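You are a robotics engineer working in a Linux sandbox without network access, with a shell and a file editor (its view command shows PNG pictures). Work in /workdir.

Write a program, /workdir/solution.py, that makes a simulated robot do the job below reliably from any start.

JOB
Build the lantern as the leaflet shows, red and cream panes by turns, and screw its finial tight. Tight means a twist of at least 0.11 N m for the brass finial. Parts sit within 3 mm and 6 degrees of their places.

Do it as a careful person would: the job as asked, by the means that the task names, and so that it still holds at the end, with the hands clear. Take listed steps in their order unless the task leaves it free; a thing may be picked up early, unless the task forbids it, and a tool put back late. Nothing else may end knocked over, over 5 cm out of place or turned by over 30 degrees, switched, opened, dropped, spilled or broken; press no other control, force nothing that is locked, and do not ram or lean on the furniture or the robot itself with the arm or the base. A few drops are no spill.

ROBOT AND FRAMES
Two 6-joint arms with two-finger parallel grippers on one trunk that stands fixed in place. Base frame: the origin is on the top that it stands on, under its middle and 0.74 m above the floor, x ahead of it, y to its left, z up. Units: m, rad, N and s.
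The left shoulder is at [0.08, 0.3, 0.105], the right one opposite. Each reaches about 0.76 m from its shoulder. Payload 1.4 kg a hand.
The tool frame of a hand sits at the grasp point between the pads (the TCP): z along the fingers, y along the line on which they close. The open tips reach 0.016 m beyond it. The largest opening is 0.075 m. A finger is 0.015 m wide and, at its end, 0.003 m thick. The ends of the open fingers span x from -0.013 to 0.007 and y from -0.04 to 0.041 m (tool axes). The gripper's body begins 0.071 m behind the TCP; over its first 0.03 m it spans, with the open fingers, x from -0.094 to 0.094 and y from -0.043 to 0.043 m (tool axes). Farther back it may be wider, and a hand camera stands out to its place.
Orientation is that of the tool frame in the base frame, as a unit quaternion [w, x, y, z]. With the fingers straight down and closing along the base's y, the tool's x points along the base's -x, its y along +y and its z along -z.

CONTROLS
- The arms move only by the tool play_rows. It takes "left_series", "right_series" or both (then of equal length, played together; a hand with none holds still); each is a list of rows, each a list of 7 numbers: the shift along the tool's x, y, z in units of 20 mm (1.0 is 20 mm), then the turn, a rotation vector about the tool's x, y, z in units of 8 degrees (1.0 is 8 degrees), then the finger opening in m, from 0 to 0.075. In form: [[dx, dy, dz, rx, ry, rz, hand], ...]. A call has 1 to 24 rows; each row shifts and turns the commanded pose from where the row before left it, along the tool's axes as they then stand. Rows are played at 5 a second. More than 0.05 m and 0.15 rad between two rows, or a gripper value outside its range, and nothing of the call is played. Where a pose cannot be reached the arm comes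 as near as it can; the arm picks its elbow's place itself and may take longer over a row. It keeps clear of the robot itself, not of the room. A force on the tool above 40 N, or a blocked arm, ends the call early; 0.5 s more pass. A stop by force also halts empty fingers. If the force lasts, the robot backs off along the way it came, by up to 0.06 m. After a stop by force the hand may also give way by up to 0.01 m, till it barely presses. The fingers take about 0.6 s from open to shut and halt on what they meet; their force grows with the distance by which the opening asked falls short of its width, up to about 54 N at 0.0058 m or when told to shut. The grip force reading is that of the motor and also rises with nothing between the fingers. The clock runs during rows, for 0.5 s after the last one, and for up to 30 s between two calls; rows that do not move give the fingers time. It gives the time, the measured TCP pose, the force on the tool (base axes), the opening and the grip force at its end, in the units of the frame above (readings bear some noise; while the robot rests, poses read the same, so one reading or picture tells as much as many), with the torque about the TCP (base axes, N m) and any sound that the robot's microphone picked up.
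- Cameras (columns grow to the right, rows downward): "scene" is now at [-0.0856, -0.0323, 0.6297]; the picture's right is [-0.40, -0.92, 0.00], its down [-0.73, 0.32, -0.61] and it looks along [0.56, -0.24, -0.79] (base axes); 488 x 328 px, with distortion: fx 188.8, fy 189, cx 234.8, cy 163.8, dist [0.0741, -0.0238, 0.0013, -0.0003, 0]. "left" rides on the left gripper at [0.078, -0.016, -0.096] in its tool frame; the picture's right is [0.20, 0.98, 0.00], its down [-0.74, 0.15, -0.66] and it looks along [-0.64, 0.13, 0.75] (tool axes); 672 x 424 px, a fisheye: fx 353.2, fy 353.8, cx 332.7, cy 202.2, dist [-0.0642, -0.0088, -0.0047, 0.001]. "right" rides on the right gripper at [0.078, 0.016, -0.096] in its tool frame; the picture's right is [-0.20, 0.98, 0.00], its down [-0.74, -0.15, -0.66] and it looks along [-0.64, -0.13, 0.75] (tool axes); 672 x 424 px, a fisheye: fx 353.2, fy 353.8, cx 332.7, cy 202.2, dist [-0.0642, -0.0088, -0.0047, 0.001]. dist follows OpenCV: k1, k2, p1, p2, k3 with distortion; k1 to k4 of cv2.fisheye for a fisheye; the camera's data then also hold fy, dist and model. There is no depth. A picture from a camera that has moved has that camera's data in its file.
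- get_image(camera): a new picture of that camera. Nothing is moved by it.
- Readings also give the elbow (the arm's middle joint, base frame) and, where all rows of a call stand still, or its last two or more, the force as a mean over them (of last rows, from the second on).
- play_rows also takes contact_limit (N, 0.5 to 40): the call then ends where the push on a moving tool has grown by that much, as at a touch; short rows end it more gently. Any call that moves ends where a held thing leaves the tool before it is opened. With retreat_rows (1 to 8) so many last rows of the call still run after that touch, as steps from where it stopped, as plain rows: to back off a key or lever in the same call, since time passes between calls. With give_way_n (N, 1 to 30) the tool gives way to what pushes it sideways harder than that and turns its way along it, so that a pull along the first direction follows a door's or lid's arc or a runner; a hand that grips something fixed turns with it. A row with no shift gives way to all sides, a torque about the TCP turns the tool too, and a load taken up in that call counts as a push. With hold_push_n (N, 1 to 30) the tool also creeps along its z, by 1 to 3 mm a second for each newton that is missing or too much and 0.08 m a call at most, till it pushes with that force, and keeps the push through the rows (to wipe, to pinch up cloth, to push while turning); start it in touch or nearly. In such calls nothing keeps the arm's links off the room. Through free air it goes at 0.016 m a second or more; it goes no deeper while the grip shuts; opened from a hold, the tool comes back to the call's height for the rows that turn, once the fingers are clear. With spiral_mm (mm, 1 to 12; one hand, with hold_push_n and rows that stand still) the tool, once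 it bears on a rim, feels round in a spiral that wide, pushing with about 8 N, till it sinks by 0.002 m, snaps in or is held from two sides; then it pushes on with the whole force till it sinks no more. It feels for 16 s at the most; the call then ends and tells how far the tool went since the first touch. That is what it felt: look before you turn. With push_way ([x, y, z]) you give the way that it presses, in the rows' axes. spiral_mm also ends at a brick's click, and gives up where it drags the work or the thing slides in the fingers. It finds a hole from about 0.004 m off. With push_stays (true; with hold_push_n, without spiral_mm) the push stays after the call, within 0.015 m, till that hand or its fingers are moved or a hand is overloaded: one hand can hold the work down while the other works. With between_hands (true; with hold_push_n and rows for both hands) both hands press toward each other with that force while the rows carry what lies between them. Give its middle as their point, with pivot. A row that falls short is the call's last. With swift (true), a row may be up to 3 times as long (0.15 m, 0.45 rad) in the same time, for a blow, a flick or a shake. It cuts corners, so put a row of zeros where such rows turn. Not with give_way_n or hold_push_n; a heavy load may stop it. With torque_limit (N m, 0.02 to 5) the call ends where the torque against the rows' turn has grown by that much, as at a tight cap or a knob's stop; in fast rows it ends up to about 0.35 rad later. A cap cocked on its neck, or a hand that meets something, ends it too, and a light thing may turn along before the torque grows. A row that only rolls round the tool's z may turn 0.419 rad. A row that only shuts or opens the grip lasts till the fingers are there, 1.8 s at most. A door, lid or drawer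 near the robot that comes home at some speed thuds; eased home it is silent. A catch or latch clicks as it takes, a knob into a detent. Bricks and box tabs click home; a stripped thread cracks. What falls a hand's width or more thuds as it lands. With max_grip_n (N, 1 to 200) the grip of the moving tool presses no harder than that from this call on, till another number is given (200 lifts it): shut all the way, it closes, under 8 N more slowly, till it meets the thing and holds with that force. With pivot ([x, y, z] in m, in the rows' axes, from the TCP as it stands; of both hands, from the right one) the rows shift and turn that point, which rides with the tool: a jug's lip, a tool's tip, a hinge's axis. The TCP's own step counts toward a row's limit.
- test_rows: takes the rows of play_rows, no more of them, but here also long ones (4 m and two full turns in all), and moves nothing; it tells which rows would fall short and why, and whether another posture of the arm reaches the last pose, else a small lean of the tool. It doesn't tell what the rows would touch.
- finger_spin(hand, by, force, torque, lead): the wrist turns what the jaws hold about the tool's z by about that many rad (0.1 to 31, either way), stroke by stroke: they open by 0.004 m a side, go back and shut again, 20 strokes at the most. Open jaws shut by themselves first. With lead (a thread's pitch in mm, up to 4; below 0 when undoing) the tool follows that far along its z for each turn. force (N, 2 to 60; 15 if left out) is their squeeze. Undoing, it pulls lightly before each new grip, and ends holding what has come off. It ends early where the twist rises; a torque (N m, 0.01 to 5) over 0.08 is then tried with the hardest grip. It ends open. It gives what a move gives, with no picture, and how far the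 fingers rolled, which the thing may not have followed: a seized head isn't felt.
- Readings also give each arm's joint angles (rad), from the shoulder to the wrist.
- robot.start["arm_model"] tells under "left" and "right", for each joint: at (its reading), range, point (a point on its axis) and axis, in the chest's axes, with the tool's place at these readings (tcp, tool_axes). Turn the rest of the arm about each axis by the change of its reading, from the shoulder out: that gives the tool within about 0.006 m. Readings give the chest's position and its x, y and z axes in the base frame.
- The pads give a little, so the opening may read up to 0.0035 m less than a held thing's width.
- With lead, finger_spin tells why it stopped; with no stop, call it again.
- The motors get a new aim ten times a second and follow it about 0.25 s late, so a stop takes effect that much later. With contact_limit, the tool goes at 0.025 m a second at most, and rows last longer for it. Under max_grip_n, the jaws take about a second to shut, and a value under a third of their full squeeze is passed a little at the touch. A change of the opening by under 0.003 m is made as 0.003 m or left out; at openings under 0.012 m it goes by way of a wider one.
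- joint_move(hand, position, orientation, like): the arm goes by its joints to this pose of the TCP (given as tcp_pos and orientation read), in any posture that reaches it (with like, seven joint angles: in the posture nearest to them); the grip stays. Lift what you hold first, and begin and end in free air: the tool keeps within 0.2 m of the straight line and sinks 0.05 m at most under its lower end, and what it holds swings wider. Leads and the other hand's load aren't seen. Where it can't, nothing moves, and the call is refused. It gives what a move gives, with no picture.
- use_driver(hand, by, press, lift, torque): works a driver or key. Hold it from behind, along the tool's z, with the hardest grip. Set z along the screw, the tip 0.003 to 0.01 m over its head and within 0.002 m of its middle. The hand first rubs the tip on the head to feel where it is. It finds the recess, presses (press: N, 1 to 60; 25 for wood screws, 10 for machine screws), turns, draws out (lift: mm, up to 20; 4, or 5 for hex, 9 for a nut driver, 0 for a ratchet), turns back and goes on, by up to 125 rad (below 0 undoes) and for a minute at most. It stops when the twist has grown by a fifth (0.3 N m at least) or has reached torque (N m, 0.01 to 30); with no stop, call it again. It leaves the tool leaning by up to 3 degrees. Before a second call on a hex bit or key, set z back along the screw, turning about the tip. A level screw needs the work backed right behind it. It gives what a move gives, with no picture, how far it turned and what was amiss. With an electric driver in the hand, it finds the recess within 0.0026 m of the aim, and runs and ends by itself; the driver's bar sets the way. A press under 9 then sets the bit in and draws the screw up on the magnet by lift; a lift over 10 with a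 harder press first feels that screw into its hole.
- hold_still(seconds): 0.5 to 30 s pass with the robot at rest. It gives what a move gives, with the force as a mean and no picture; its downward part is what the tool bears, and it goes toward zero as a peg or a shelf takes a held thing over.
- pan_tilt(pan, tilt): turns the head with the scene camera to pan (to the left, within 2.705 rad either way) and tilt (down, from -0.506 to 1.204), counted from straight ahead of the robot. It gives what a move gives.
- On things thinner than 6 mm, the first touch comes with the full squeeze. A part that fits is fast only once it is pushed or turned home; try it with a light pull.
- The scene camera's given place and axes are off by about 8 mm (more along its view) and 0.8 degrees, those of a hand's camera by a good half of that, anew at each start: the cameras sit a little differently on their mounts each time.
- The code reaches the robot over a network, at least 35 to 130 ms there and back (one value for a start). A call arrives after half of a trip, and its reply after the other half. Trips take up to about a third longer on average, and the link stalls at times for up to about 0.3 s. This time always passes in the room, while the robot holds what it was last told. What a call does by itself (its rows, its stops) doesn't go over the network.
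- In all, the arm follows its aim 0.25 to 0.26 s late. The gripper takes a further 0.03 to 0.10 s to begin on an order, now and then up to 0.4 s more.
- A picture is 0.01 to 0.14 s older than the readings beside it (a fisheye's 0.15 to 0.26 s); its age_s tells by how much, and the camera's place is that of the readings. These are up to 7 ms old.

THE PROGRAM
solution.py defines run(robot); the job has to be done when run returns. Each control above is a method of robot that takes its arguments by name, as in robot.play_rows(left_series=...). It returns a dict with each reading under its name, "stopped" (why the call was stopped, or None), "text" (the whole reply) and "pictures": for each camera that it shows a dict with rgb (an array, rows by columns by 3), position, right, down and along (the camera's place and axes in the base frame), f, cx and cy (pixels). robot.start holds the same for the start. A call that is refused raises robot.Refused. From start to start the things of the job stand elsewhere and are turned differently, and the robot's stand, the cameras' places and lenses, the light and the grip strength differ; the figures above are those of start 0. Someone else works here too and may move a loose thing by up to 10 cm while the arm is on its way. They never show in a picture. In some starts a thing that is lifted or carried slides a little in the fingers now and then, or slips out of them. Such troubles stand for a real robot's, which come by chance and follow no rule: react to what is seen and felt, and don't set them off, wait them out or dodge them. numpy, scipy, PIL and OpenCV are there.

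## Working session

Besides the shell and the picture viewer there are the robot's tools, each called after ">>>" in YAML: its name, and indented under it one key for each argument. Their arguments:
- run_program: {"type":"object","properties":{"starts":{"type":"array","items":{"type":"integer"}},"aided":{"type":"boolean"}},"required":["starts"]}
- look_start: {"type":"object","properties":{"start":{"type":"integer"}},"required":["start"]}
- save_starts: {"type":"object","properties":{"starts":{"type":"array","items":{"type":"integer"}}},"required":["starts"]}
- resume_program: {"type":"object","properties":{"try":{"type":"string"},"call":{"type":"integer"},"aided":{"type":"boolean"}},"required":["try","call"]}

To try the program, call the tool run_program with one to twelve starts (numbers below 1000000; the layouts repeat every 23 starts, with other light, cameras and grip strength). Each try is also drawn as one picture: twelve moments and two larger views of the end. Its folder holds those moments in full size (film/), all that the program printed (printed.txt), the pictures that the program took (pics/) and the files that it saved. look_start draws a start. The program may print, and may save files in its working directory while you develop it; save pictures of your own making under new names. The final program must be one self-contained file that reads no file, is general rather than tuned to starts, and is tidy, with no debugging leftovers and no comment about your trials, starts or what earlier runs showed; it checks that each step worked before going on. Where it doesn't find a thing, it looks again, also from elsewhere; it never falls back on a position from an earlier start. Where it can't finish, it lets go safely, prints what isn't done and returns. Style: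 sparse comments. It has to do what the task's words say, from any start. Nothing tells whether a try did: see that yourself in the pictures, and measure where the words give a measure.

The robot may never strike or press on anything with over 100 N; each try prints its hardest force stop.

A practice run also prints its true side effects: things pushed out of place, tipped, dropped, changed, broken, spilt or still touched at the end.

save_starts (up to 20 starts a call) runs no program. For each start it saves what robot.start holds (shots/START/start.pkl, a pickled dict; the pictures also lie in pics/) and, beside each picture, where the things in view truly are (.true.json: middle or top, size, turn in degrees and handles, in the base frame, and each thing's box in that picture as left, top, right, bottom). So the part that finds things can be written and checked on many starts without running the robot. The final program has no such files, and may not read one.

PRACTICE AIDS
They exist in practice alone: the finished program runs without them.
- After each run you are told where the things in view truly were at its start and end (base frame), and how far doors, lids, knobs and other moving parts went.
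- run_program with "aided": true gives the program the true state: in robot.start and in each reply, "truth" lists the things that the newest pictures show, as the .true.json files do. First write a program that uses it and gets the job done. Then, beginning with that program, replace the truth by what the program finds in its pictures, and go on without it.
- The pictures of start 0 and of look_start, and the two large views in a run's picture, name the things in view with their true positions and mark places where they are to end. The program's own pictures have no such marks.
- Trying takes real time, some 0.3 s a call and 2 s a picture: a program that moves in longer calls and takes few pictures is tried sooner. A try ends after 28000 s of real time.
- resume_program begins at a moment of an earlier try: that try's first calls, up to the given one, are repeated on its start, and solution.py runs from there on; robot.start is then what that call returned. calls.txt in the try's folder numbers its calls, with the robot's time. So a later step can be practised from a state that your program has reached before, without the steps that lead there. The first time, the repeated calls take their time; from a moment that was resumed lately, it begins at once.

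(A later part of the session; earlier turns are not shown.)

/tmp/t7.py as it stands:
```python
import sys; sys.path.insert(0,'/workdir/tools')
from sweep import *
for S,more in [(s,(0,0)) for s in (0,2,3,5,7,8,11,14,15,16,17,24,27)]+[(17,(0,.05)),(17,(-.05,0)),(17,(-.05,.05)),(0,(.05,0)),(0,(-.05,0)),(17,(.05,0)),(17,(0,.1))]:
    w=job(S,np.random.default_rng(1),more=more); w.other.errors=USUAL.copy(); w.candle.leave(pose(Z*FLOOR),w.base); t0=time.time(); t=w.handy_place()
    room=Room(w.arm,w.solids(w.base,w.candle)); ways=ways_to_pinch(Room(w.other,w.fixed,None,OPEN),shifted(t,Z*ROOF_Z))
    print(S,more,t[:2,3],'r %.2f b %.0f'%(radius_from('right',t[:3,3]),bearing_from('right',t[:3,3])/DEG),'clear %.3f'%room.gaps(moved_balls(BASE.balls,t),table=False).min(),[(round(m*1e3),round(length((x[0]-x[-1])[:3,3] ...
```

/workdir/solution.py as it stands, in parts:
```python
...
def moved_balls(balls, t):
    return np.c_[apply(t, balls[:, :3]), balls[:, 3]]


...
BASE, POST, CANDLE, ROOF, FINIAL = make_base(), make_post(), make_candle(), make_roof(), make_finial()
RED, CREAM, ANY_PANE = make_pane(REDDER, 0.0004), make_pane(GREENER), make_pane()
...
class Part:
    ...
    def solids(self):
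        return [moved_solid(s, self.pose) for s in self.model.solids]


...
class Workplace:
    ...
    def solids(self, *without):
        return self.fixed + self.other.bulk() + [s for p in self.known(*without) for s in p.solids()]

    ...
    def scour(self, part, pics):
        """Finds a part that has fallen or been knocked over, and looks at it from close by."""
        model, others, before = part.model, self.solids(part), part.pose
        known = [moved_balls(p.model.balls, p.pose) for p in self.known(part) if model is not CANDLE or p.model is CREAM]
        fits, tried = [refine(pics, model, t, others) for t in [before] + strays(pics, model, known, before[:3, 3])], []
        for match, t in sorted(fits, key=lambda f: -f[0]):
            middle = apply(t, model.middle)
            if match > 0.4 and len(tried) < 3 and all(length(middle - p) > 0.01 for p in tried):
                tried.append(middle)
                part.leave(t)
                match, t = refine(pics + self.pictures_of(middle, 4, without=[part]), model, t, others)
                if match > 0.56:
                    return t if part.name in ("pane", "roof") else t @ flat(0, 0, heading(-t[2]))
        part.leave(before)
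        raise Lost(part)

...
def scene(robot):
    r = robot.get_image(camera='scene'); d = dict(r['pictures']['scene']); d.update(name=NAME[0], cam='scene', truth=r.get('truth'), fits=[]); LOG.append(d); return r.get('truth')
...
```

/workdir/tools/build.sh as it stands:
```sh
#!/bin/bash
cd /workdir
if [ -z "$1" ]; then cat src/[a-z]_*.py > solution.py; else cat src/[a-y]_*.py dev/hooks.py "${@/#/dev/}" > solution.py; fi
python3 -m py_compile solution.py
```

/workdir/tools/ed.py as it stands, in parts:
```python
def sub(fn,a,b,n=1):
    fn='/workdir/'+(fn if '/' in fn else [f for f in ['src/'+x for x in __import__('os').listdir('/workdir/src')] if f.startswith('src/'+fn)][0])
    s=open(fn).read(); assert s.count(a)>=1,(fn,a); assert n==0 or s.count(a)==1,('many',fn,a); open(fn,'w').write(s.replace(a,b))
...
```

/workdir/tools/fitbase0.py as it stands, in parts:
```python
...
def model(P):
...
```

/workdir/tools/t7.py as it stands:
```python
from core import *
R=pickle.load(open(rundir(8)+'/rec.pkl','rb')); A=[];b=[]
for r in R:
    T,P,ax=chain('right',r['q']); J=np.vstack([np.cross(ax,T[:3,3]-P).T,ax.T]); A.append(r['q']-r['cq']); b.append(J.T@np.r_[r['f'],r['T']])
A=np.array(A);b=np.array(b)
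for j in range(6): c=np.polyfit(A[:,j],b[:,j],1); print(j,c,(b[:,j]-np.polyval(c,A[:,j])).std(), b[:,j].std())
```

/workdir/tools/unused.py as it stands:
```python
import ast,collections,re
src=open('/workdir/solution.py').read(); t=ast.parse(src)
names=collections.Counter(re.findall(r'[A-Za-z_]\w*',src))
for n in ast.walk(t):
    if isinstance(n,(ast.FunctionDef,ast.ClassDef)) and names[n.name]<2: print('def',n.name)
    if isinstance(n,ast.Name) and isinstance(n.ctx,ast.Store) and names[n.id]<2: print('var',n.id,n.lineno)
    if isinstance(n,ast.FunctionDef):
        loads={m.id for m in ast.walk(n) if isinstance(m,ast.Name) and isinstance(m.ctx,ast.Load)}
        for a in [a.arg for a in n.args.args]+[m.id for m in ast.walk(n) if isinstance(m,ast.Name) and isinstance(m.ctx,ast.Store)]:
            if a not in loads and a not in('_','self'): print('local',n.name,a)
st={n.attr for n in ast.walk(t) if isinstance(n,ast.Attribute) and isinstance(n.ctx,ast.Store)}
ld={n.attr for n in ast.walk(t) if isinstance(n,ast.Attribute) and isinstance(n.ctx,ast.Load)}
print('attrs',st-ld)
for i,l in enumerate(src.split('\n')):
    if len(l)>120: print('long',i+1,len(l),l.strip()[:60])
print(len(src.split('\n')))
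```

```bash
cd /workdir; cat src/i_build.py
```

```text
NEARBY = np.r_[2 * MM, 2 * MM, 1.2 * MM, 0.3 * DEG, 0.3 * DEG, 0.6 * DEG]
SWAY = np.r_[2 * MM, 2 * MM, MM, 0.4 * DEG, 0.4 * DEG, 1.5 * DEG]
ORIGIN = np.zeros(3)


class Hand(Workplace):
    """Takes parts and seats them."""

    def __init__(self, robot):
        super().__init__(robot)
        self.grasp, self.planned_hold, self.unsure = None, None, False

    def reach(self, part, grasp=None):
        riders = [p for p in self.parts if p.host is part]
        return Reach(self.arm, self.solids(part, *riders), grasp or GRASPS[part.name])

    def leaned(self, part):
        """A part's pose once it is gripped; a pane can lean in the rack, which brings a far one within reach."""
        t = part.pose
        if part.host is not self.rack or radius_from("right", t[:3, 3]) < 0.38:
            return t
        return turned(t, -2.5 * DEG * t[:3, 1] * np.sign(t[1, 1]), apply(t, 0.006 * Z))

    def hold_for(self, part, target):
        return self.reach(part).hold(self.leaned(part), target)

    def best_hold(self, part, target):
        g = self.hold_for(part, target)
        if g is None:
            raise Trouble(f"the hand can't get at the {part.name}")
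        return g

    def see(self, part, spread):
        """Looks at a part once more, or at the rack or the lantern that it sits in."""
        pic = self.arm.picture()
        if part.host in (self.base, self.rack):
            return self.see_host(part.host, pic)
        if spread is FALLEN:
            root = spread_at(pose(apply(part.pose, part.model.middle)), FALLEN, part.pose)
            spread = root @ root.T
        f = fit(pic, part.model, part.pose, spread, WIDE, self.covers(pic, part))
        if f.match < 0.3:
            raise Lost(part)
        part.leave(f.pose)

    def see_rack(self, pic):
        model = make_pane_rack([(p.model, p.place) for p in self.racked()])
        f = fit(pic, model, level(self.rack.pose), NEARBY, WIDE, self.covers(pic, *self.racked()))
        if f.seen > 40 and f.match > 0.3:
            self.rack.leave(f.pose)

    def see_lantern(self, pic):
        f = fit(pic, self.lantern(), level(self.base.pose), NEARBY, WIDE, self.covers(pic, *self.built()))
        if f.seen > 40 and f.match < 0.32:
            raise Lost(self.base)
        if f.seen > 40:
            self.base.leave(f.pose)

    def see_roof(self, pic):
        f = fit(pic, ROOF, self.roof.pose, SWAY, WIDE, self.covers(pic, *self.built()))
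        if f.seen < 40 or f.match < 0.32:
            raise Lost(self.roof)
        self.roof.leave(inv(self.base.pose) @ f.pose, self.base)

    def see_host(self, host, pic):
        if host is not None:
            {self.roof: self.see_roof, self.base: self.see_lantern, self.rack: self.see_rack}[host](pic)

    def see_held(self, pic, least=0.0):
        """Finds how the part lies in the fingers, and how far it has slid; less than least doesn't count."""
        part, pic = self.held, between_fingers(pic)
        t = pic.tool @ self.in_hand
        others = self.solids() + [s for p in self.parts if p.host is part for s in p.solids()]
        for twin in self.posts if part.name == "post" else ():
            if twin is not part:
                blind_out(pic, moved_balls(POST.balls, twin.pose), 2)
        f = fit(pic, part.model, t, between_pads(self.in_hand, 0.03 * DEG), WIDE, others)
        f = fit(pic, part.model, t, between_pads(self.in_hand, 0.2 * DEG), (1.5, 1.5), others, f.pose)
        far = hunt(pic, part.model, t, pic.tool, SLID, others, 1000)
        f = far if far.match > f.match + 0.08 else f
        slid = length(gap(t, f.pose)[:3]) if f.seen > 20 and f.match > 0.3 else 0.0
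        if slid > least:
            self.in_hand = inv(pic.tool) @ f.pose
        return slid

    def approach(self, part, g, grasp):
        """Brings the open fingers round a part."""
        arm, self.grasp = self.arm, grasp
        self.open_to(grasp.opening)
        self.travel(way_out(arm, part.pose @ g)[-1])
        self.see(part, grasp.spread)
        arm.sync()
        way_in = way_out(arm, part.pose @ g)[1::-1] + [shifted(part.pose @ g, Z * 0.001)]
        if not arm.follow([arm.motors(t)[0] for t in way_in], pace=0.25, rest=0):
            raise Lost(part)
        arm.steer(ORIGIN, (part.pose @ g)[:3, 3], [MM, 1.2 * MM, 1.5 * MM])

    def take(self, part, g, grasp):
        arm, self.planned_hold = self.arm, g
        g = inv(part.pose) @ self.leaned(part) @ g
        self.approach(part, g, grasp)
        arm.play([], rest=2)
        self.see(part, grasp.spread)
        if grasp.spread is FALLEN:
            arm.lower(ORIGIN, (part.pose @ g)[2, 3] - 0.002)
        if abs(arm.grip(0, max_grip_n=grasp.force, rest=6) - grasp.width) > 0.003:
            arm.grip(grasp.opening)
            raise Lost(part)
        self.held, self.in_hand = part, squeezed(inv(arm.tool) @ part.pose, part.name == "pane")
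        self.unsure = False
        self.lift(part.pose[:3, 2] if part.name == "post" and lean(part.pose) < 20 * DEG else Z)

    def lift(self, way):
        self.arm.load = self.grasp.weight
        self.arm.slide(shifted(self.arm.tool, way * (self.grasp.depth + 0.006)), step=0.004, pace=0.15)
        self.check_grip()
        if self.grasp.width != PANE[0]:
            self.see_held(self.arm.picture())

    def free_spots(self, part, poses_at):
        """(cost, pose) choices of free places on the table; poses_at gives the part's poses at a place and bearing."""
        room, options = Room(self.arm, self.solids(part)), []
        for radius, around in itertools.product(np.arange(0.2, 0.45, 0.035), np.arange(-80, 75, 8) * DEG):
            p = shoulder("right") * [1, 1, 0] + radius * bearing(around)
            outwards = self.rack.pose[1, 3] - p[1]
            cost = 8 * length((p - self.arm.tool[:3, 3])[:2]) + 40 * max(0.0, outwards)
            for t in poses_at(p, around) if outwards < 0.11 else ():
                clear = room.gaps(moved_balls(part.model.balls, t), table=False).min()
                if clear > 0.012:
                    options.append((cost + 150 * max(0.0, 0.035 - clear), t))
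        return options

    def upright_spots(self, part):
        yaws = range(0, 180, 30) if part.name == "pane" else [0]
        return self.free_spots(part, lambda p, around: [flat(*p[:2], around + a * DEG) for a in yaws])

    def square(self):
        """Stands a pane that has slid on the table between loose fingers, and grips it anew."""
        arm, g = self.arm, self.planned_hold
        empty, spots = Room(arm, self.solids(), None, 0.011), self.upright_spots(self.held)
        spots += [(cost, t @ spin(180)) for cost, t in spots]
        t = easiest(spots, lambda t: strain(empty, [t @ g, shifted(t @ g, Z * 0.03)]))[1]
        self.travel(shifted(found(t, "free place") @ g, Z * 0.03))
        arm.sync()
        arm.slide(shifted(t @ g, Z * 0.018), step=0.004, pace=0.15, rest=0)
        arm.lower(ORIGIN, g[2, 3] - 0.004)
        self.check_grip()
        arm.relax()
        t, seen = level(arm.tool @ self.in_hand), False
        for _ in range(5):
            tool = t @ (g if seen else spin(0 if g[1, 2] > 0 else 180) @ pane_hold(g[2, 3], 8))
            arm.grip(0.011, rest=6)
            arm.slide(tool, step=0.003, pace=0.15, rest=0)
            arm.steer(ORIGIN, tool[:3, 3], [MM, 1.2 * MM, 1.5 * MM])
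            arm.grip(0, max_grip_n=self.grasp.force, rest=8)
            self.in_hand = squeezed(inv(arm.tool) @ t, True)
            self.check_grip()
            pic, t = between_fingers(arm.picture()), arm.tool @ self.in_hand
            shift = foot_shift(pic, t)
            if seen and (shift is None or abs(shift) < 0.0015):
                break
            seen = shift is not None
            t = level(t @ pose(near_edge(pic, t) * (shift if seen else 0.012)))
            self.in_hand = squeezed(inv(arm.tool) @ t, True)
        self.unsure = False
        self.lift(Z)

    def let_go(self, t, host=None):
        arm, grasp = self.arm, self.grasp
        arm.load = 0.0
        arm.relax()
        if grasp.width == PANE[0]:
            # A pane that still rocks would fall against the side of its slot.
            arm.grip(0.011, rest=40)
        else:
            arm.grip(grasp.width + 0.004, rest=6)
        arm.grip(grasp.opening - 0.004, rest=2)
        self.held.leave(t, host)
        self.held = None
        self.lift_hand()

    def lift_hand(self):
        self.arm.follow([self.arm.motors(t)[0] for t in way_out(self.arm, self.arm.tool)], pace=0.3)

    def set_down(self, t):
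        """Puts what the hand holds on the table, or a post in its rack."""
        arm = self.arm
        if self.held.name == "post" and lean(t) < 1:
            return self.put(t, None)
        self.travel(shifted(t @ inv(self.in_hand), Z * 0.018))
        if self.look(None)[1] > 0.003:
            self.travel(shifted(t @ inv(self.in_hand), Z * 0.018))
        arm.sync()
        arm.slide(shifted(t @ inv(self.in_hand), Z * 0.004), step=0.004, pace=0.15, rest=0)
        arm.lower(self.in_hand[:3, 3], t[2, 3] - 0.006)
        self.check_grip()
        t = arm.tool @ self.in_hand
        if self.held.name == "pane" and lean(t) < 20 * DEG:
            # A pane topples unless it is let go within a degree or two of upright.
            arm.settle(shifted(level(t), Z * (t[2, 3] + 0.001)) @ inv(self.in_hand), 0.15 * DEG)
        self.let_go(level(t) if lean(t) < 20 * DEG else t)

    def put_away(self):
        """Puts what the hand holds down, wherever its hold allows."""
        reach, g = self.reach(self.held, self.grasp), inv(self.in_hand)
        t = easiest(self.stations(self.held), lambda t: reach.turn(t, g)[0])[1]
        self.set_down(found(t, "free place") @ reach.turn(t, g)[1])

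    def over(self, seat, host, height, aside=ORIGIN):
        """The tool pose that holds the part over the mouth of its seat."""
        return shifted(placed(seat, host) @ inv(self.in_hand), Z * (self.grasp.depth + height) + aside)

    def look(self, host):
        """Looks at the host and at the held part; gives how far that has slid, where one picture tells."""
        self.check_grip()
        pic = self.arm.picture()
        if self.held is not self.roof:
            self.see_host(host, pic)
        return pic, 0.0 if self.grasp.width == PANE[0] else self.see_held(pic, 1.5 * MM)

    def bring(self, seat, host):
        """Carries the part to just before its seat; gives the seat, turned as the hand likes it."""
        part = self.held
        for _ in range(3):
            if part.name == "pane" and self.unsure:
                self.square()
            turn = self.reach(part, self.grasp).turn(placed(seat, host), inv(self.in_hand))[1]
            if turn is None:
                if host is not None:
                    self.put_away()
                raise Trouble(f"the {part.name} lies awry in the fingers")
            turned_seat, aside = seat @ turn, 0.008 * Z
            if host is self.base and (part.name == "pane" or part.name == "post" and len(self.racked()) < 6):
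                aside = 0.032 * unit(host.pose[:3, :3] @ seat[:3, 3] * [1, 1, 0]) + 0.002 * Z
            self.travel(eased(self.arm, self.over(turned_seat, host, 0.005, aside)))
            pic, slid = self.look(host)
            self.unsure = part.name == "pane" and pane_has_slid(between_fingers(pic), pic.tool @ self.in_hand)
            if slid < 0.003 and not self.unsure:
                break
        return turned_seat

    def tap(self, seat, host, search):
        """Taps the part on its seat a few times, each at the likeliest place; true once it has sunk in."""
        arm, part, grasp = self.arm, self.held, self.grasp
        across = unit(self.over(seat, host, 0)[:3, 1] * [1, 1, 0])
        axes = np.array([across, np.cross(Z, across)])

        def rim():
            return placed(seat, host)[:3, 3] + Z * grasp.depth

        def foot():
            return apply(arm.tool, self.in_hand[:3, 3]) - rim()

        def aim(aside):
            goal = rim() + aside + 0.0035 * arm.arc(rim())
            return arm.steer(self.in_hand[:3, 3], goal, np.r_[search.play / 2, 1.6 * MM])

        arm.sync()
        for count in range(5):
            aside = search.best() @ axes
            arm.slide(self.over(seat, host, 0.004 if count else 0.006, aside), pace=0.15, rest=0)
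            if part is self.roof:
                arm.settle(self.over(seat, host, 0.0035, aside))
            if count == 0:
                aim(aside)
                arm.play([], rest=2)
                if self.look(host)[1] > 0.004:
                    return False
            self.check_grip()
            if not aim(aside) and length(foot()[:2] - aside[:2]) > 0.002:
                return False
            here = foot()
            if arm.lower(self.in_hand[:3, 3], rim()[2] - min(0.005, 0.6 * grasp.depth)) and length(foot()[:2]) < 0.007:
                self.check_grip()
                if part is self.finial:
                    return True
                home = self.over(seat, host, -0.001 - grasp.depth, foot() * [1, 1, 0])
                arm.slide(home, step=0.002, pace=0.08, rest=0)
                arm.lower(self.in_hand[:3, 3], rim()[2] - grasp.depth - 0.003)
                if foot()[2] < -0.55 * grasp.depth:
                    return True
                arm.slide(self.over(seat, host, 0.002, foot() * [1, 1, 0]), step=0.002, pace=0.15, rest=0)
            elif foot()[2] > 0.0025 and part.name == "pane":
                return False
            search.missed(axes @ (here - arm.arc(rim()) * here[2]))
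        return False

    def put(self, seat, host):
        """Brings what the hand holds into its seat on a host."""
        arm, part, grip = self.arm, self.held, None
        for _ in range(7):
            turned_seat = self.bring(seat, host)
            again = self.in_hand is grip
            if not again:
                grip, search = self.in_hand, Search(self.grasp.play)
            before, sunk, self.unsure = arm.tool, False, True
            try:
                sunk = self.tap(turned_seat, host, search)
                self.unsure = again or search.taps < 5
            finally:
                if not sunk:
                    arm.slide(shifted(arm.tool, Z * 0.003), pace=0.15, rest=0)
                    arm.slide(before, pace=0.15, rest=0)
            if sunk:
                self.check_grip()
                self.let_go(turned_seat, host)
                return self.see_host(host, arm.picture())
        raise Trouble(f"the {part.name} doesn't go in")

    def stations(self, part):
        """(cost, pose) choices of where a part may be put down."""
        if part.name == "post":
            holes = [self.post_rack.pose @ t for t in POST_PLACES]
            spots = [(0, t) for t in holes if all(length(gap(t, p.pose)[:3]) > 0.012 for p in self.known(part))]
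        else:
            spots = self.upright_spots(part)
        if part in (self.base, self.roof):
            return spots + ([(0, level(part.pose))] if part.pose[2, 3] < 0.01 else [])
        return spots + [(cost + 3, t) for cost, t in self.free_spots(
            part, lambda p, around: [lying(part.model, p, around + a * DEG) for a in (-80, 80)])]

    def restand(self, part, target):
        """Puts a part down so that the hand can take it as it needs to, or at least so that it lies more handily."""
        @functools.lru_cache(None)
        def onward(k):
            t = stations[k][1]
            cost = easiest(holds, lambda g: usual.turn(t, g)[0])[0]
            if lean(t) < 1 or cost < np.inf:
                return cost
            return 8 + reaches[-1].turn(t, tip_hold(2 * part.model.middle[2] - 0.012, 56, 0.0))[0]

        def strain_of(choice):
            reach, g, k = choice
            cost = reach.turn(stations[k][1], g)[0]
            return cost if np.isinf(cost) else cost + onward(k)

        usual, stations = self.reach(part), self.stations(part)
        holds = usual.holds_at(target)
        reaches = [self.reach(part, grasp) for grasp in MAKESHIFTS.get(part.name, ())]
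        picks = [(cost, reach, g) for reach in reaches for cost, g in reach.holds_at(self.leaned(part))]
        picks.sort(key=lambda p: p[0])
        choice = holds and easiest([(cost + more, (reach, g, k)) for cost, reach, g in picks[:10]
                                    for k, (more, _) in enumerate(stations)], strain_of)[1]
        if not choice:
            raise Trouble(f"the hand can't get at the {part.name}")
        reach, g, k = choice
        part.leave(part.place @ reach.turn(self.leaned(part), g)[1], part.host)
        self.take(part, g, reach.grasp)
        self.set_down(stations[k][1] @ reach.turn(stations[k][1], g)[1])

    def fetch(self, part, target):
        """Takes a part so that it can be brought to a target."""
        for _ in range(2):
            if self.hold_for(part, target) is None:
                self.restand(part, target)
        self.take(part, self.best_hold(part, target), GRASPS[part.name])


class Builder(Hand):
    def handy_place(self):
        """A free place for the base at which one hand reaches all its seats with ease, and the other its roof."""
        def pinch_strain(t):
            ways = ways_to_pinch(left, shifted(t, Z * ROOF_Z))
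            return 3 * max(0.0, 0.012 - ways[0][0]) if ways else 0.3

        now, options = level(self.base.pose), []
        room, left = Room(self.arm, self.solids(self.base, self.candle)), Room(self.other, self.fixed, None, OPEN)
        for radius, around in itertools.product(np.arange(0.23, 0.305, 0.01), np.arange(-40, 60, 2) * DEG):
            t = same_turn(flat(*(shoulder("right") + radius * bearing(around))[:2], around), now)
            clear = room.gaps(moved_balls(BASE.balls, t), table=False).min()
            crowding = (3 * max(0.0, 0.03 - clear) + 0.3 * max(0.0, 0.055 - clear)
                        + max(0.0, 0.22 - length(gap(t, self.roof.pose)[:2])))
            options.append((abs(radius - 0.27) + 0.1 * length(gap(now, t)[:3]) + crowding, t))
        return easiest(options, pinch_strain)[1]

    def draw_base_near(self):
        target = self.handy_place()
        d = gap(level(self.base.pose), target)
        if self.held is None and (length(d[:3]) > 0.015 or abs(d[5]) > 6 * DEG):
            g = self.hold_for(self.base, target)
            if g is not None:
                self.take(self.base, g, GRASPS["base"])
        if self.held is self.base:
            self.set_down(target)
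            self.see(self.base, ON_TABLE)

    def install(self, part, seat):
        target = self.base.pose @ seat
        if part is self.roof and self.held is None:
            g = self.best_hold(part, target)
            self.open_to(OPEN)
            self.travel(shifted(target @ self.reach(part).turn(target, g)[1] @ g, Z * 0.016))
            self.see_lantern(self.arm.picture())
        if self.held is None:
            self.fetch(part, target)
        self.put(seat, self.base)

    def next_of(self, parts, seat):
        """One that can be taken as it stands comes first, since that leaves more room round one that has fallen."""
        loose = [p for p in parts if p.host is not self.base]
        if self.held in loose:
            return self.held
        if self.held is not None:
            self.put_away()
        handy = (p for p in loose if self.hold_for(p, self.base.pose @ seat) is not None)
        return next(handy, max(loose, key=lambda p: lean(p.pose) > 20 * DEG))

    def near_to_far(self, seats):
        return sorted(seats, key=lambda t: radius_from("right", (self.base.pose @ t)[:3, 3]))

    def fill(self, parts, seats):
        """Puts those of some like parts that are still loose into the seats that are still empty."""
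        for seat in seats:
            if not any(p.host is self.base and length(gap(p.place, seat)[:3]) < 0.01 for p in parts):
                self.install(self.next_of(parts, seat), seat)

    def check_posts(self, pics):
        """Posts that have been knocked count as loose again; true if all still stand."""
        for post in self.posts:
            t = knocked(pics, post.pose, self.solids(post)) if post.host is self.base else None
            if t is not None:
                match, fitted = refine(pics, POST, t, self.solids(post))
                post.leave(fitted if match > 0.45 else t)
                post.astray = match <= 0.45
        return all(post.host is self.base for post in self.posts)

    def slants(self):
        """How far each pane leans in its slot, as seen from above the others."""
        angles, votes, pics = np.arange(-5, 5.1, 0.25) * DEG, {pane: [] for pane in self.panes}, []
        self.open_to(GRASPS["pane"].opening)
        above = [way_out(self.arm, pane.pose @ self.best_hold(pane, pane.pose))[-1] for pane in self.panes]
        for tool in sorted(above, key=lambda t: self.arm.motors(t)[0][5]):
            self.travel(tool)
            pic = self.arm.picture()
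            self.see_lantern(pic)
            pics.append(pic)
            for pane in self.panes:
                poses = [pane.pose @ pose(r=rot(Y * a)) for a in angles]
                scores = sweep(pic, pane.model, poses, 1.5, self.solids(pane), tag=SILK)
                if scores.max() > 0.55 and length((tool - pane.pose)[:2, 3]) > 0.03:
                    votes[pane].append(angles[scores.argmax()])
        if not self.check_posts(pics):
            raise Trouble("a post has been knocked")
        for pane in self.panes:
            if not votes[pane]:
                raise Lost(pane)
        return [np.median(votes[pane]) for pane in self.panes]

    def straighten_panes(self):
        for _ in range(8):
            leaning = [pane for pane, slant in zip(self.panes, self.slants()) if abs(slant) > 1.4 * DEG]
            if not leaning:
                return
            for pane in leaning:
                self.approach(pane, self.best_hold(pane, pane.pose), GRASPS["pane"])
                self.arm.grip(0, max_grip_n=10, rest=8)
                self.held = pane
                self.let_go(pane.place, self.base)

    def check_roof(self):
        self.see_roof(self.arm.picture())
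        if self.roof.place[2, 3] > ROOF_Z + 0.0028 or lean(self.roof.place) > 1.6 * DEG:
            self.roof.leave(self.roof.pose)
            raise Trouble("the roof doesn't sit flat")

    def build_frame(self):
        if self.roof.host is None and self.held is None and self.roof.pose[2, 3] > 0.1:
            self.fetch(self.roof, self.roof.pose)
            self.put_away()
        if self.held is not None and self.grasp is not GRASPS[self.held.name]:
            self.put_away()
        self.fill([self.candle], [pose(Z * FLOOR)])
        if not any(p.host is self.base for p in self.posts) and self.held in (None, self.base):
            self.draw_base_near()
        self.fill(self.posts, self.near_to_far(map(socket_place, range(6)))[::-1])
        for model, slots in ((RED, (0, 2, 4)), (CREAM, (1, 3, 5))):
            self.fill([p for p in self.panes if p.model is model], self.near_to_far(map(slot_place, slots)))
        if self.roof.host is None:
            if self.held is None:
                self.straighten_panes()
            self.fill([self.roof], [pose(Z * ROOF_Z)])
            self.check_roof()
```

```bash
cd /workdir; cat tools/ed.py; python3 - <<'E'
import sys; sys.path.insert(0,'tools')
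from ed import *
sub('i_','return 3 * max(0.0, 0.012 - ways[0][0]) if ways else 0.3','return 6 * max(0.0, 0.012 - ways[0][0]) if ways else 0.3')
E
time python3 /tmp/t7.py
```

```text
def sub(fn,a,b,n=1):
    fn='/workdir/'+(fn if '/' in fn else [f for f in ['src/'+x for x in __import__('os').listdir('/workdir/src')] if f.startswith('src/'+fn)][0])
    s=open(fn).read(); assert s.count(a)>=1,(fn,a); assert n==0 or s.count(a)==1,('many',fn,a); open(fn,'w').write(s.replace(a,b))
def between(fn,a,b,new):
    fn='/workdir/'+(fn if '/' in fn else [f for f in ['src/'+x for x in __import__('os').listdir('/workdir/src')] if f.startswith('src/'+fn)][0])
    s=open(fn).read(); i=s.index(a); j=s.index(b,i) if b else len(s); open(fn,'w').write(s[:i]+new+s[j:])
0 (0, 0) [ 0.3103 -0.1989] r 0.27 b 22 clear 0.055 [(32, 112), (24, 112), (17, 78), (15, 78)] 0s
2 (0, 0) [ 0.3103 -0.1989] r 0.27 b 22 clear 0.055 [(32, 112), (24, 112), (17, 78), (15, 78)] 0s
3 (0, 0) [ 0.3103 -0.1989] r 0.27 b 22 clear 0.055 [(32, 112), (24, 112), (17, 78), (15, 78)] 0s
5 (0, 0) [ 0.3067 -0.1902] r 0.27 b 24 clear 0.056 [(22, 112), (18, 112), (14, 78), (13, 78)] 0s
7 (0, 0) [ 0.3103 -0.1989] r 0.27 b 22 clear 0.055 [(32, 112), (24, 112), (17, 78), (15, 78)] 0s
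8 (0, 0) [ 0.3103 -0.1989] r 0.27 b 22 clear 0.055 [(32, 112), (24, 112), (17, 78), (15, 78)] 0s
11 (0, 0) [ 0.3298 -0.3094] r 0.27 b -2 clear 0.054 [(48, 112), (47, 112), (17, 78), (17, 78)] 0s
14 (0, 0) [ 0.3067 -0.1902] r 0.27 b 24 clear 0.056 [(22, 112), (18, 112), (14, 78), (13, 78)] 0s
15 (0, 0) [ 0.322  -0.3653] r 0.27 b -14 clear 0.041 [(36, 112), (18, 112), (11, 78), (9, 78), (4, 78)] 0s
16 (0, 0) [ 0.3103 -0.1989] r 0.27 b 22 clear 0.055 [(32, 112), (24, 112), (17, 78), (15, 78)] 0s
17 (0, 0) [ 0.2984 -0.1732] r 0.27 b 28 clear 0.030 [(9, 78), (9, 78), (9, 112)] 2s
24 (0, 0) [ 0.3103 -0.1989] r 0.27 b 22 clear 0.055 [(32, 112), (24, 112), (17, 78), (15, 78)] 0s
27 (0, 0) [ 0.3103 -0.1989] r 0.27 b 22 clear 0.055 [(32, 112), (24, 112), (17, 78), (15, 78)] 0s
17 (0, 0.05) [ 0.2069 -0.0977] r 0.25 b 54 clear 0.063 [(12, 78), (8, 112), (3, 78)] 2s
17 (-0.05, 0) [ 0.2984 -0.1732] r 0.27 b 28 clear 0.030 [(9, 78), (9, 78), (9, 112)] 2s
17 (-0.05, 0.05) [ 0.2069 -0.0977] r 0.25 b 54 clear 0.063 [(12, 78), (8, 112), (3, 78)] 2s
0 (0.05, 0) [ 0.3103 -0.1989] r 0.27 b 22 clear 0.055 [(32, 112), (24, 112), (17, 78), (15, 78)] 0s
0 (-0.05, 0) [ 0.3137 -0.2077] r 0.27 b 20 clear 0.047 [(42, 112), (31, 112), (17, 78), (17, 78)] 0s
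17 (0.05, 0) [ 0.2984 -0.1732] r 0.27 b 28 clear 0.030 [(9, 78), (9, 78), (9, 112)] 1s
17 (0, 0.1) [ 0.211  -0.0762] r 0.27 b 56 clear 0.036 [(8, 78)] 1s
real	0m12.638s
user	0m12.520s
sys	0m0.130s
```

```bash
cd /workdir; cat dev/hooks.py dev/trace.py dev/fin.py dev/drop.py dev/p2.py; python3 tools/unused.py
```

```text
# ================================================================ development only
import pickle, time
np.set_printoptions(precision=4, suppress=True, linewidth=190)
LOG = []
REC = []
NAME = ['']
VERB = [True]
def tr(items, name): return [t for t in items if name in t['name']]
def dump():
    pickle.dump(LOG, open('log.pkl', 'wb')); pickle.dump(REC, open('rec.pkl', 'wb'))
def _picture(self, margin=4):
    r = self.robot.get_image(camera=self.side); d = dict(r['pictures'][self.side])
    d.update(name=NAME[0], cam=self.side, truth=r.get('truth'), q=self.q, slack=self.slack, g=self.width, errors=self.errors.copy(), origin=self.origin, time=self.reply['time_s'], rec=len(REC), fits=[])
    LOG.append(d); self.truth = r.get('truth')
    pic = Picture(d); pic.q, pic.slack, pic.width = self.q, self.slack, self.width; pic.index = len(LOG) - 1; pic.balance(self.gains); d['gains'] = self.gains
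    self.place(pic, margin); return pic
Arm.picture = _picture
def scene(robot):
    r = robot.get_image(camera='scene'); d = dict(r['pictures']['scene']); d.update(name=NAME[0], cam='scene', truth=r.get('truth'), fits=[]); LOG.append(d); return r.get('truth')
MARKS = [None]
_outline = outline
def outline(*a, **k):
    MARKS[0] = _outline(*a, **k); return MARKS[0]
_fit = fit
def fit(pics, model, guess, spread, *a, **k):
    f = _fit(pics, model, guess, spread, *a, **k)
    if NAME[0] != 'survey' and hasattr(pics, 'index') and not isinstance(pics, (list, tuple)):
        name = next((n for n, v in globals().items() if v is model), '?')
        LOG[pics.index]['fits'].append(dict(model=name, guess=guess, spread=spread, pose=f.pose, match=f.match, seen=f.seen, marks=MARKS[0][:, :3].astype(np.float32), hits=np.ones(len(MARKS[0]), bool)))
    return f
_read = Arm.read
def _logread(self, reply):
    _read(self, reply); self.torque = np.array(reply[self.side + '_torque'])
    extra = [l for l in reply['text'].split('\n') if l and not l.startswith(('time_s', 'left_', 'right_', 'chest', 'head pan', 'right joints allow', 'left joints allow', 'stops so far: ')) or 'stopped' in l]
    REC.append(dict(name=NAME[0], side=self.side, t=reply['time_s'], q=self.q, aim=getattr(self, 'aim', None), f=self.force, T=self.torque, g=self.width, gf=reply[self.side + '_grip_force'], tool=self.tool, extra=extra))
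    if VERB[0] and len(REC) > 2 and (extra or reply.get('stopped')): say('   [%s %.1f]' % (NAME[0], reply['time_s']), *extra)
Arm.read = _logread
def mm(v): return np.round(np.asarray(v) / MM, 1)
def six(d): return np.round(np.asarray(d) / np.r_[[MM] * 3, [DEG] * 3], 1)
def show(a, tag=''):
    t = a.tool
    print(tag, 't', a.reply['time_s'], 'p', mm(t[:3, 3]), 'aim-q', None if a.aim is None else np.round((a.aim - a.q) / DEG, 1), 'F', a.force, 'T', a.torque, 'g', a.width, a.reply[a.side + '_grip_force'])
def run(robot):
    try: probe(robot)
    finally: dump()
import traceback
OUT=open('trace.txt','w')
def say(*a): print(*a,file=OUT); OUT.flush()
CALLS=[0]
class Counted:
    def __init__(s,r): s.r=r; s.start=r.start; s.Refused=r.Refused
    def __getattr__(s,n):
        f=getattr(s.r,n)
        def g(**k):
            o=f(**k); CALLS[0]+=1; return o
        return g
MID={'base':.016,'candle':.032,'post':.073,'pane':.066,'roof':.034,'finial':.0205}
def truth_of(a,name,near,within=.06):
    c=[t for t in (getattr(a,'truth',None) or []) if t['name'].endswith(name) and length(np.array(t['centre'])-near)<within]
    return min(c,key=lambda t:length(np.array(t['centre'])-near)) if c else None
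def tcheck(w,part,t):
    p=apply(t,Z*MID[part.name]); u=truth_of(w.arm,part.name,p)
    if not u: return 'no truth'
    return 'true-est %s tilt %s/%.1f'%(mm(np.array(u['centre'])-p-OFF[0]),u['tilt'],lean(t)/DEG)
OFF=[np.zeros(3)]
LAST=[None]
_fit2=fit
def fit(*a,**k):
    LAST[0]=_fit2(*a,**k); return LAST[0]
def wrap_method(cls,name,before=None,after=None):
    f=getattr(cls,name)
    def g(self,*a,**k):
        b=before(self,*a,**k) if before else None
        try: r=f(self,*a,**k)
        except Trouble as e:
            if after:
                try: after(self,b,e,*a,**k)
                except Exception: pass
            raise
        if after: after(self,b,r,*a,**k)
        return r
    setattr(cls,name,g)
lf=lambda:'%.2f/%d'%(LAST[0].match,LAST[0].seen)
now=lambda a:'t%.0f c%d'%(a.reply['time_s'],CALLS[0])
def _take(w,part,g,grasp):
    NAME[0]='take '+part.name; say('TAKE',part.name,mm(part.pose[:2,3]),'tilt %d h %.3f w %.0f lean %.0f'%(round(np.arccos(np.clip(-g[2,2],-1,1))/DEG*np.sign(-g[2,0] or 1)),g[2,3],grasp.width/MM,lean(part.pose)/DEG),now(w.arm))
wrap_method(Hand,'take',_take,lambda w,b,r,*a:say('  taken',r or '',w.arm.width,w.arm.reply['right_grip_force']))
wrap_method(Hand,'see',lambda w,p,s:p.pose,lambda w,b,r,p,s:p.host is None and say('  see',len(LOG)-1,six(gap(b,LAST[0].pose)),lf(),tcheck(w,p,LAST[0].pose)))
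def _sl(w,b,r,pic):
    u=truth_of(w.arm,'lantern base',w.base.pose[:3,3],.2)
    d=np.array(u['centre'])-apply(w.base.pose,Z*.016) if u else None
    if u and length(d)<.008: OFF[0]=d
    say('  lantern',pic.index,six(gap(b,LAST[0].pose)),lf(),'true-est',mm(d) if u else None)
wrap_method(Hand,'see_lantern',lambda w,p:w.base.pose,_sl)
wrap_method(Hand,'see_held',lambda w,p,*a:w.in_hand,lambda w,b,r,pic,*a:say('  held',pic.index,'slid %.1f'%(r/MM),six(gap(np.eye(4),w.in_hand@inv(b))),lf(),'used' if b is not w.in_hand else 'kept',tcheck(w,w.held,pic.tool@w.in_hand)))
def wrap_fn(name,after):
    f=globals()[name]
    def g(*a,**k):
        r=f(*a,**k); after(r,*a,**k); return r
    globals()[name]=g
wrap_fn('foot_shift',lambda r,pic,t:say('   foot',pic.index,None if r is None else mm(r)))
wrap_fn('pane_has_slid',lambda r,pic,t:r and say('!  SLID',pic.index))
wrap_method(Hand,'square',lambda w:say('! square',now(w.arm)),lambda w,b,r:say('  squared',r or '',six(gap(np.eye(4),w.in_hand@w.planned_hold)),now(w.arm)))
wrap_method(Hand,'see_rack',lambda w,p:w.rack.pose,lambda w,b,r,pic:say('  rack',pic.index,six(gap(b,LAST[0].pose)),lf()))
CUR={}
def _put(w,seat,host): NAME[0]='put '+w.held.name; CUR.update(w=w,seat=seat,part=w.held,host=host); say(' PUT',now(w.arm))
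wrap_method(Hand,'put',_put,lambda w,b,r,seat,host:say('  DONE',r or '',tcheck(w,CUR['part'],placed(seat,host))))
def _steer(a,b,r,tip,goal,*x,**k):
    if not r: say('  steer failed',mm(goal-apply(a.tool,tip)),(a.q/DEG).round(),now(a))
wrap_method(Arm,'steer',None,_steer)
def _rel(a,tip):
    w=CUR['w']; c=unit(a.tool[:3,1]*[1,1,0]); return mm(np.array([c,np.cross(Z,c),Z])@(apply(a.tool,tip)-(placed(CUR['seat'],CUR['host']))[:3,3]))
def _lower(a,b,r,tip,h):
    if b is not None: say('  lower',b,'->',_rel(a,tip),r,'F',a.force[2],now(a))
wrap_method(Arm,'lower',lambda a,tip,h:_rel(a,tip) if NAME[0].startswith('put') else None,_lower)
def save(w,fn):
    pickle.dump(dict(arms=[{k:getattr(a,k) for k in('errors','origin','doubt','slack','opening','load','gains')} for a in sorted((w.arm,w.other),key=lambda a:a.side)],extra={k:getattr(w,k) for k in('steadied','tight','surveyed','planned_hold','unsure')},grasp=next(((n,k) for n in GRASPS for k,g in enumerate([GRASPS[n]]+MAKESHIFTS.get(n,[])) if g is w.grasp),None),zz={},racks=(w.rack.place,w.post_rack.place),errors=w.arm.errors,slack=w.arm.slack,opening=w.arm.opening,fixed=w.fixed,off=OFF[0],held=w.parts.index(w.held) if w.held else None,in_hand=w.in_hand,
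        parts=[(p.name,next(n for n,v in globals().items() if v is p.model),p.place,'rack' if p.host is w.rack else w.parts.index(p.host) if p.host else None) for p in w.parts],astray=[p.astray for p in w.parts]),open(fn,'wb'))
def restore(w,fn):
    d=pickle.load(open(fn,'rb')); w.arm.errors,w.arm.slack,w.arm.opening,w.fixed,OFF[0],w.in_hand=d['errors'],d['slack'],d['opening'],d['fixed'],d['off'],d['in_hand']
    w.arm.doubt=0.0; w.surveyed=True; w.__dict__.update(d.get('extra',{}))
    if 'arms' in d:
        for a,v in zip((w.other,w.arm),d['arms']): a.__dict__.update(v)
    else: w.fixed=w.fixed[:-1]
    w.parts=[Part(n,globals()[m],t) for n,m,t,h in d['parts']]
    for p,(n,m,t,h),a in zip(w.parts,d['parts'],d['astray']): p.host=None if h is None else w.rack if h=='rack' else w.parts[h]; p.astray=a
    w.rack.place,w.post_rack.place=d['racks']
    if d.get('grasp'): n,k=d['grasp']; w.grasp=([GRASPS[n]]+MAKESHIFTS.get(n,[]))[k]
    one=lambda n:[p for p in w.parts if p.name==n]
    w.base,w.roof,w.candle,w.finial=(one(n)[0] for n in('base','roof','candle','finial')); w.posts,w.panes=one('post'),one('pane')
    w.held=None if d['held'] is None else w.parts[d['held']]; CALLS[0]=int(fn.split('_c')[-1].split('.')[0])
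wrap_method(Hand,'see_roof',None,lambda w,b,r,pic:say('  roof',pic.index,six(gap(pose(Z*ROOF_Z),same_turn(w.roof.place,np.eye(4)))),lf()))
wrap_method(Fitter,'see_finial',None,lambda w,b,r:say('  gap',r if isinstance(r,Exception) else mm(r),lf(),ftruth(w),now(w.arm)))
wrap_method(Fitter,'stroke',None,lambda w,b,r,*a:r and say('  stroke',a,r,now(w.arm)))

def _mark(name):
    def before(w,*a,**k):
        NAME[0]=name
        if w.surveyed and w.arm.side=='right': save(w,'state_c%d.pkl'%CALLS[0])
        if name!='install': say('*',name,now(w.arm))
    return before
for _n in('survey','install','draw_base_near','straighten_panes','steady_roof','fetch','screw_finial','regain','stand_down'): wrap_method(Job,_n,_mark(_n) if _n!='fetch' else (lambda w,p,t:p.name=='finial' and _mark('fetch')(w)))
def _why(w,b,r,*a):
    if isinstance(r,Exception): say('!',repr(r),now(w.arm),'<',' '.join('%s:%d'%(f.name,f.lineno) for f in traceback.extract_tb(r.__traceback__)[1:] if f.name!='g'))
wrap_method(Job,'work',None,_why); wrap_method(Job,'regain',None,_why)
wrap_method(Job,'locate',lambda w,p,*a:p.pose,lambda w,b,r,p,*a:say('  locate',p.name,r or '',six(gap(b,p.pose)),p.host and p.host.name,tcheck(w,p,p.pose)))
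def _slants(w,b,r):
    out=[]; T=[t for d in LOG[-5:] for t in d['truth'] or []]; bs=[t for t in T if t['name']=='lantern base']
    if bs:
        B=same_turn(flat(*bs[0]['centre'][:2],bs[0]['yaw']*DEG),w.base.pose)
        for pane in w.panes:
            u=[(x,t['tilt']) for t in T if t['name'].endswith('silk pane') for x in [apply(inv(B@pane.place),t['centre'])] if length(x-Z*.065)<.009]
            out.append(int(np.sign(u[-1][0][0])*u[-1][1]) if u else None)
    say('! slants',len(LOG)-5,r if isinstance(r,Exception) else np.array(r)/DEG,'true',out)
wrap_method(Job,'slants',None,_slants)

wrap_method(Hand,'set_down',lambda w,t:(NAME.__setitem__(0,'set '+w.held.name),say(' SET',mm(t[:3,3]),'lean %.0f yaw %.0f'%(lean(t)/DEG,heading(t[:3,0] if lean(t)<1 else t[:3,2])/DEG),now(w.arm)),w.held)[2],lambda w,b,r,t:say('  set',r or '',tcheck(w,b,b.pose),now(w.arm)))
wrap_fn('refine',lambda f,pics,model,t,o:f[0]>.35 and say('   refine',len(pics),mm(apply(t,model.middle)),'->',mm(apply(f[1],model.middle)),'lean %.1f %.2f'%(lean(f[1])/DEG,f[0])))
wrap_fn('knocked',lambda r,pics,t,o:r is None or say('! not straight',mm(t[:3,3]),r[:2,2].round(2),pics[0].index))
wrap_method(Job,'scour',lambda w,p,pics:say('  scour',p.name,pics[0].index,pics[-1].index))
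def ftruth(w):
    u=[t for t in w.arm.truth if t['name']=='brass finial']; r=[t for t in w.arm.truth if t['name']=='lantern roof']
    return [(t['centre'],t['yaw'],t['tilt']) for t in u+r]
def rd(w,tag,top):
    a=w.arm; t=a.tool@w.in_hand
    lag=(a.aim-a.q-a.friction(a.q)[0])/DEG if a.aim is not None else np.zeros(6)
    say(tag,mm(t[:3,3]-top),'lean %.1f yaw %.1f'%(lean(t)/DEG,wrap(heading(a.tool[:3,2])-bearing_from('right',top))/DEG),'lag',lag.round(1),'F',a.force,'T',a.torque,a.width,now(a),a.reply['stopped'] or '')
def offs(robot):
    T=scene(robot); b=[t for t in T if t['name']=='lantern base']
    if not b: return 'no base'
    b=b[0]; B=flat(*b['centre'][:2],b['yaw']*DEG); out=['base %s %s'%(b['centre'][:2],b['yaw'])]
    for t in T:
        for n,pl,h in(('post',socket_place,.073),('pane',slot_place,.066)):
            if t['name'].endswith(n) and 'model' not in t['name']:
                d=[apply(inv(B@pl(k)),t['centre'])-Z*h for k in range(6)]; k=np.argmin([length(x) for x in d]); out.append('%s%d %s %s'%(n[:2],k,(d[k]/MM).round().astype(int),t['tilt']))
        if t['name']=='lantern roof': out.append('roof %s yaw %.0f tilt %s'%((apply(inv(B),t['centre'])/MM).round(),wrap((t['yaw']-b['yaw'])*DEG,60*DEG)/DEG,t['tilt']))
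    return ' | '.join(out)
def pinch(w,k,roll,back=0,depth=.010):
    return w.roof.pose@spin(30+60*k)@pose((BASE_R*np.cos(30*DEG)+.016-depth+back,0,.016),hand_axes(np.pi,90*DEG))@spin(roll)
DROP=[None]
_ga=Counted.__getattr__
def _ga2(s,n):
    g=_ga(s,n)
    if n!='play_rows' or DROP[0] is None: return g
    def h(**k):
        rows=k['right_series']; at,width=DROP[0]
        if at>len(rows)-4 and len(rows)==24: DROP[0]=(max(at-24,0),width); return g(**k)
        at=max(0,min(at,len(rows)-4)); DROP[0]=None; say('! DROP at row',at,'of',len(rows))
        rows=rows[:at]+[r[:6]+[width+.012] for r in rows[at:at+2]]+[[0.]*6+[width+.012]]*3+[[0.]*6+[0.]]*5
        g(right_series=rows[:-8]+rows[-8:-7]); o=dict(g(right_series=rows[-7:])); o['stopped']='dropped'; return o
    return h
Counted.__getattr__=_ga2
PLAN={}
_bring=Hand.bring
def _dbring(w,seat,host):
    if host is not None and PLAN.get(w.held.name):
        at=PLAN[w.held.name].pop(0)
        if at is not None: DROP[0]=(at,w.grasp.width)
    return _bring(w,seat,host)
Hand.bring=_dbring
def probe(robot):
    robot=Counted(robot); w=Job(robot); NAME[0]='survey'
    try:
        w.persevere(); w.stand_down(); w.report(); say(offs(robot))
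    except Exception as e:
        print('ERROR',NAME[0],repr(e)); say(traceback.format_exc()); scene(robot); w.arm.picture()
    print(now(w.arm))
def tr
def run
local _sl r
local _steer b
local _rel w
local _lower h
def restore
local _why b
local _slants b
def rd
attrs set()
long 1796 121 known = [moved_balls(p.model.balls, p.pose) for p in self.kn
long 2709 202 d.update(name=NAME[0], cam=self.side, truth=r.get('truth'), 
long 2711 158 pic = Picture(d); pic.q, pic.slack, pic.width = self.q, self
long 2715 179 r = robot.get_image(camera='scene'); d = dict(r['pictures'][
long 2725 202 LOG[pics.index]['fits'].append(dict(model=name, guess=guess,
long 2730 207 extra = [l for l in reply['text'].split('\n') if l and not l
long 2731 220 REC.append(dict(name=NAME[0], side=self.side, t=reply['time_
long 2732 125 if VERB[0] and len(REC) > 2 and (extra or reply.get('stopped
long 2738 203 print(tag, 't', a.reply['time_s'], 'p', mm(t[:3, 3]), 'aim-q
long 2755 124 c=[t for t in (getattr(a,'truth',None) or []) if t['name'].e
long 2782 227 NAME[0]='take '+part.name; say('TAKE',part.name,mm(part.pose
long 2784 158 wrap_method(Hand,'see',lambda w,p,s:p.pose,lambda w,b,r,p,s:
long 2791 234 wrap_method(Hand,'see_held',lambda w,p,*a:w.in_hand,lambda w
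long 2799 156 wrap_method(Hand,'square',lambda w:say('! square',now(w.arm)
long 2800 122 wrap_method(Hand,'see_rack',lambda w,p:w.rack.pose,lambda w,
long 2802 122 def _put(w,seat,host): NAME[0]='put '+w.held.name; CUR.updat
long 2808 146 w=CUR['w']; c=unit(a.tool[:3,1]*[1,1,0]); return mm(np.array
long 2813 561 pickle.dump(dict(arms=[{k:getattr(a,k) for k in('errors','or
long 2814 227 parts=[(p.name,next(n for n,v in globals().items() if v is p
long 2816 166 d=pickle.load(open(fn,'rb')); w.arm.errors,w.arm.slack,w.arm
long 2822 139 for p,(n,m,t,h),a in zip(w.parts,d['parts'],d['astray']): p.
long 2826 130 w.base,w.roof,w.candle,w.finial=(one(n)[0] for n in('base','
long 2828 138 wrap_method(Hand,'see_roof',None,lambda w,b,r,pic:say('  roo
long 2829 129 wrap_method(Fitter,'see_finial',None,lambda w,b,r:say('  gap
long 2838 229 for _n in('survey','install','draw_base_near','straighten_pa
long 2840 165 if isinstance(r,Exception): say('!',repr(r),now(w.arm),'<','
long 2842 156 wrap_method(Job,'locate',lambda w,p,*a:p.pose,lambda w,b,r,p
long 2848 148 u=[(x,t['tilt']) for t in T if t['name'].endswith('silk pane
long 2853 273 wrap_method(Hand,'set_down',lambda w,t:(NAME.__setitem__(0,'
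long 2854 180 wrap_fn('refine',lambda f,pics,model,t,o:f[0]>.35 and say(' 
long 2863 205 say(tag,mm(t[:3,3]-top),'lean %.1f yaw %.1f'%(lean(t)/DEG,wr
long 2871 186 d=[apply(inv(B@pl(k)),t['centre'])-Z*h for k in range(6)]; k
long 2872 168 if t['name']=='lantern roof': out.append('roof %s yaw %.0f t
long 2875 124 return w.roof.pose@spin(30+60*k)@pose((BASE_R*np.cos(30*DEG)
2912
```

```bash
cd /workdir; python3 - <<'E'
import sys; sys.path.insert(0,'tools')
from ed import *
sub('dev/fin.py',"u=[t for t in w.arm.truth if t['name']=='brass finial']; r=[t for t in w.arm.truth if t['name']=='lantern roof']","u=[t for t in w.arm.truth or [] if t['name']=='brass finial']; r=[t for t in w.arm.truth or [] if t['name']=='lantern roof']")
sub('dev/fin.py',"T=scene(robot); b=","T=scene(robot) or []; b=")
sub('g_','''        model, others, before = part.model, self.solids(part), part.pose
        known = [moved_balls(p.model.balls, p.pose) for p in self.known(part) if model is not CANDLE or p.model is CREAM]
''','''        model, others, before = part.model, self.solids(part), part.pose
        alike = [p for p in self.known(part) if model is not CANDLE or p.model is CREAM]
        known = [moved_balls(p.model.balls, p.pose) for p in alike]
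''')
E
tools/build.sh; python3 tools/unused.py; cp solution.py /tmp/final_052.py; cp -r src src_052; tools/build.sh trace.py fin.py p2.py; grep -n "truth" solution.py | cut -c1-170; df -h /workdir | tail -1; du -sh runs
```

```text
def run
attrs set()
2705
2712:    d.update(name=NAME[0], cam=self.side, truth=r.get('truth'), q=self.q, slack=self.slack, g=self.width, errors=self.errors.copy(), origin=self.origin, time=self.re
2713:    LOG.append(d); self.truth = r.get('truth')
2718:    r = robot.get_image(camera='scene'); d = dict(r['pictures']['scene']); d.update(name=NAME[0], cam='scene', truth=r.get('truth'), fits=[]); LOG.append(d); return 
2757:def truth_of(a,name,near,within=.06):
2758:    c=[t for t in (getattr(a,'truth',None) or []) if t['name'].endswith(name) and length(np.array(t['centre'])-near)<within]
2761:    p=apply(t,Z*MID[part.name]); u=truth_of(w.arm,part.name,p)
2762:    if not u: return 'no truth'
2789:    u=truth_of(w.arm,'lantern base',w.base.pose[:3,3],.2)
2832:wrap_method(Fitter,'see_finial',None,lambda w,b,r:say('  gap',r if isinstance(r,Exception) else mm(r),lf(),ftruth(w),now(w.arm)))
2847:    out=[]; T=[t for d in LOG[-5:] for t in d['truth'] or []]; bs=[t for t in T if t['name']=='lantern base']
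2860:def ftruth(w):
2861:    u=[t for t in w.arm.truth or [] if t['name']=='brass finial']; r=[t for t in w.arm.truth or [] if t['name']=='lantern roof']
/dev/vda        252G  8.4G   73G  11% /
6.5G	runs
```

>>> run_program:
  starts: [32,33,35]

```text
start 32: the simulator could not run this start; take another

start 33: the simulator could not run this start; take another

start 35: the simulator could not run this start; take another
```

>>> run_program:
  starts: [36,41,42,43]

```text
start 36: the simulator could not run this start; take another

start 41: the simulator could not run this start; take another

start 42: the simulator could not run this start; take another

start 43: the simulator could not run this start; take another
```

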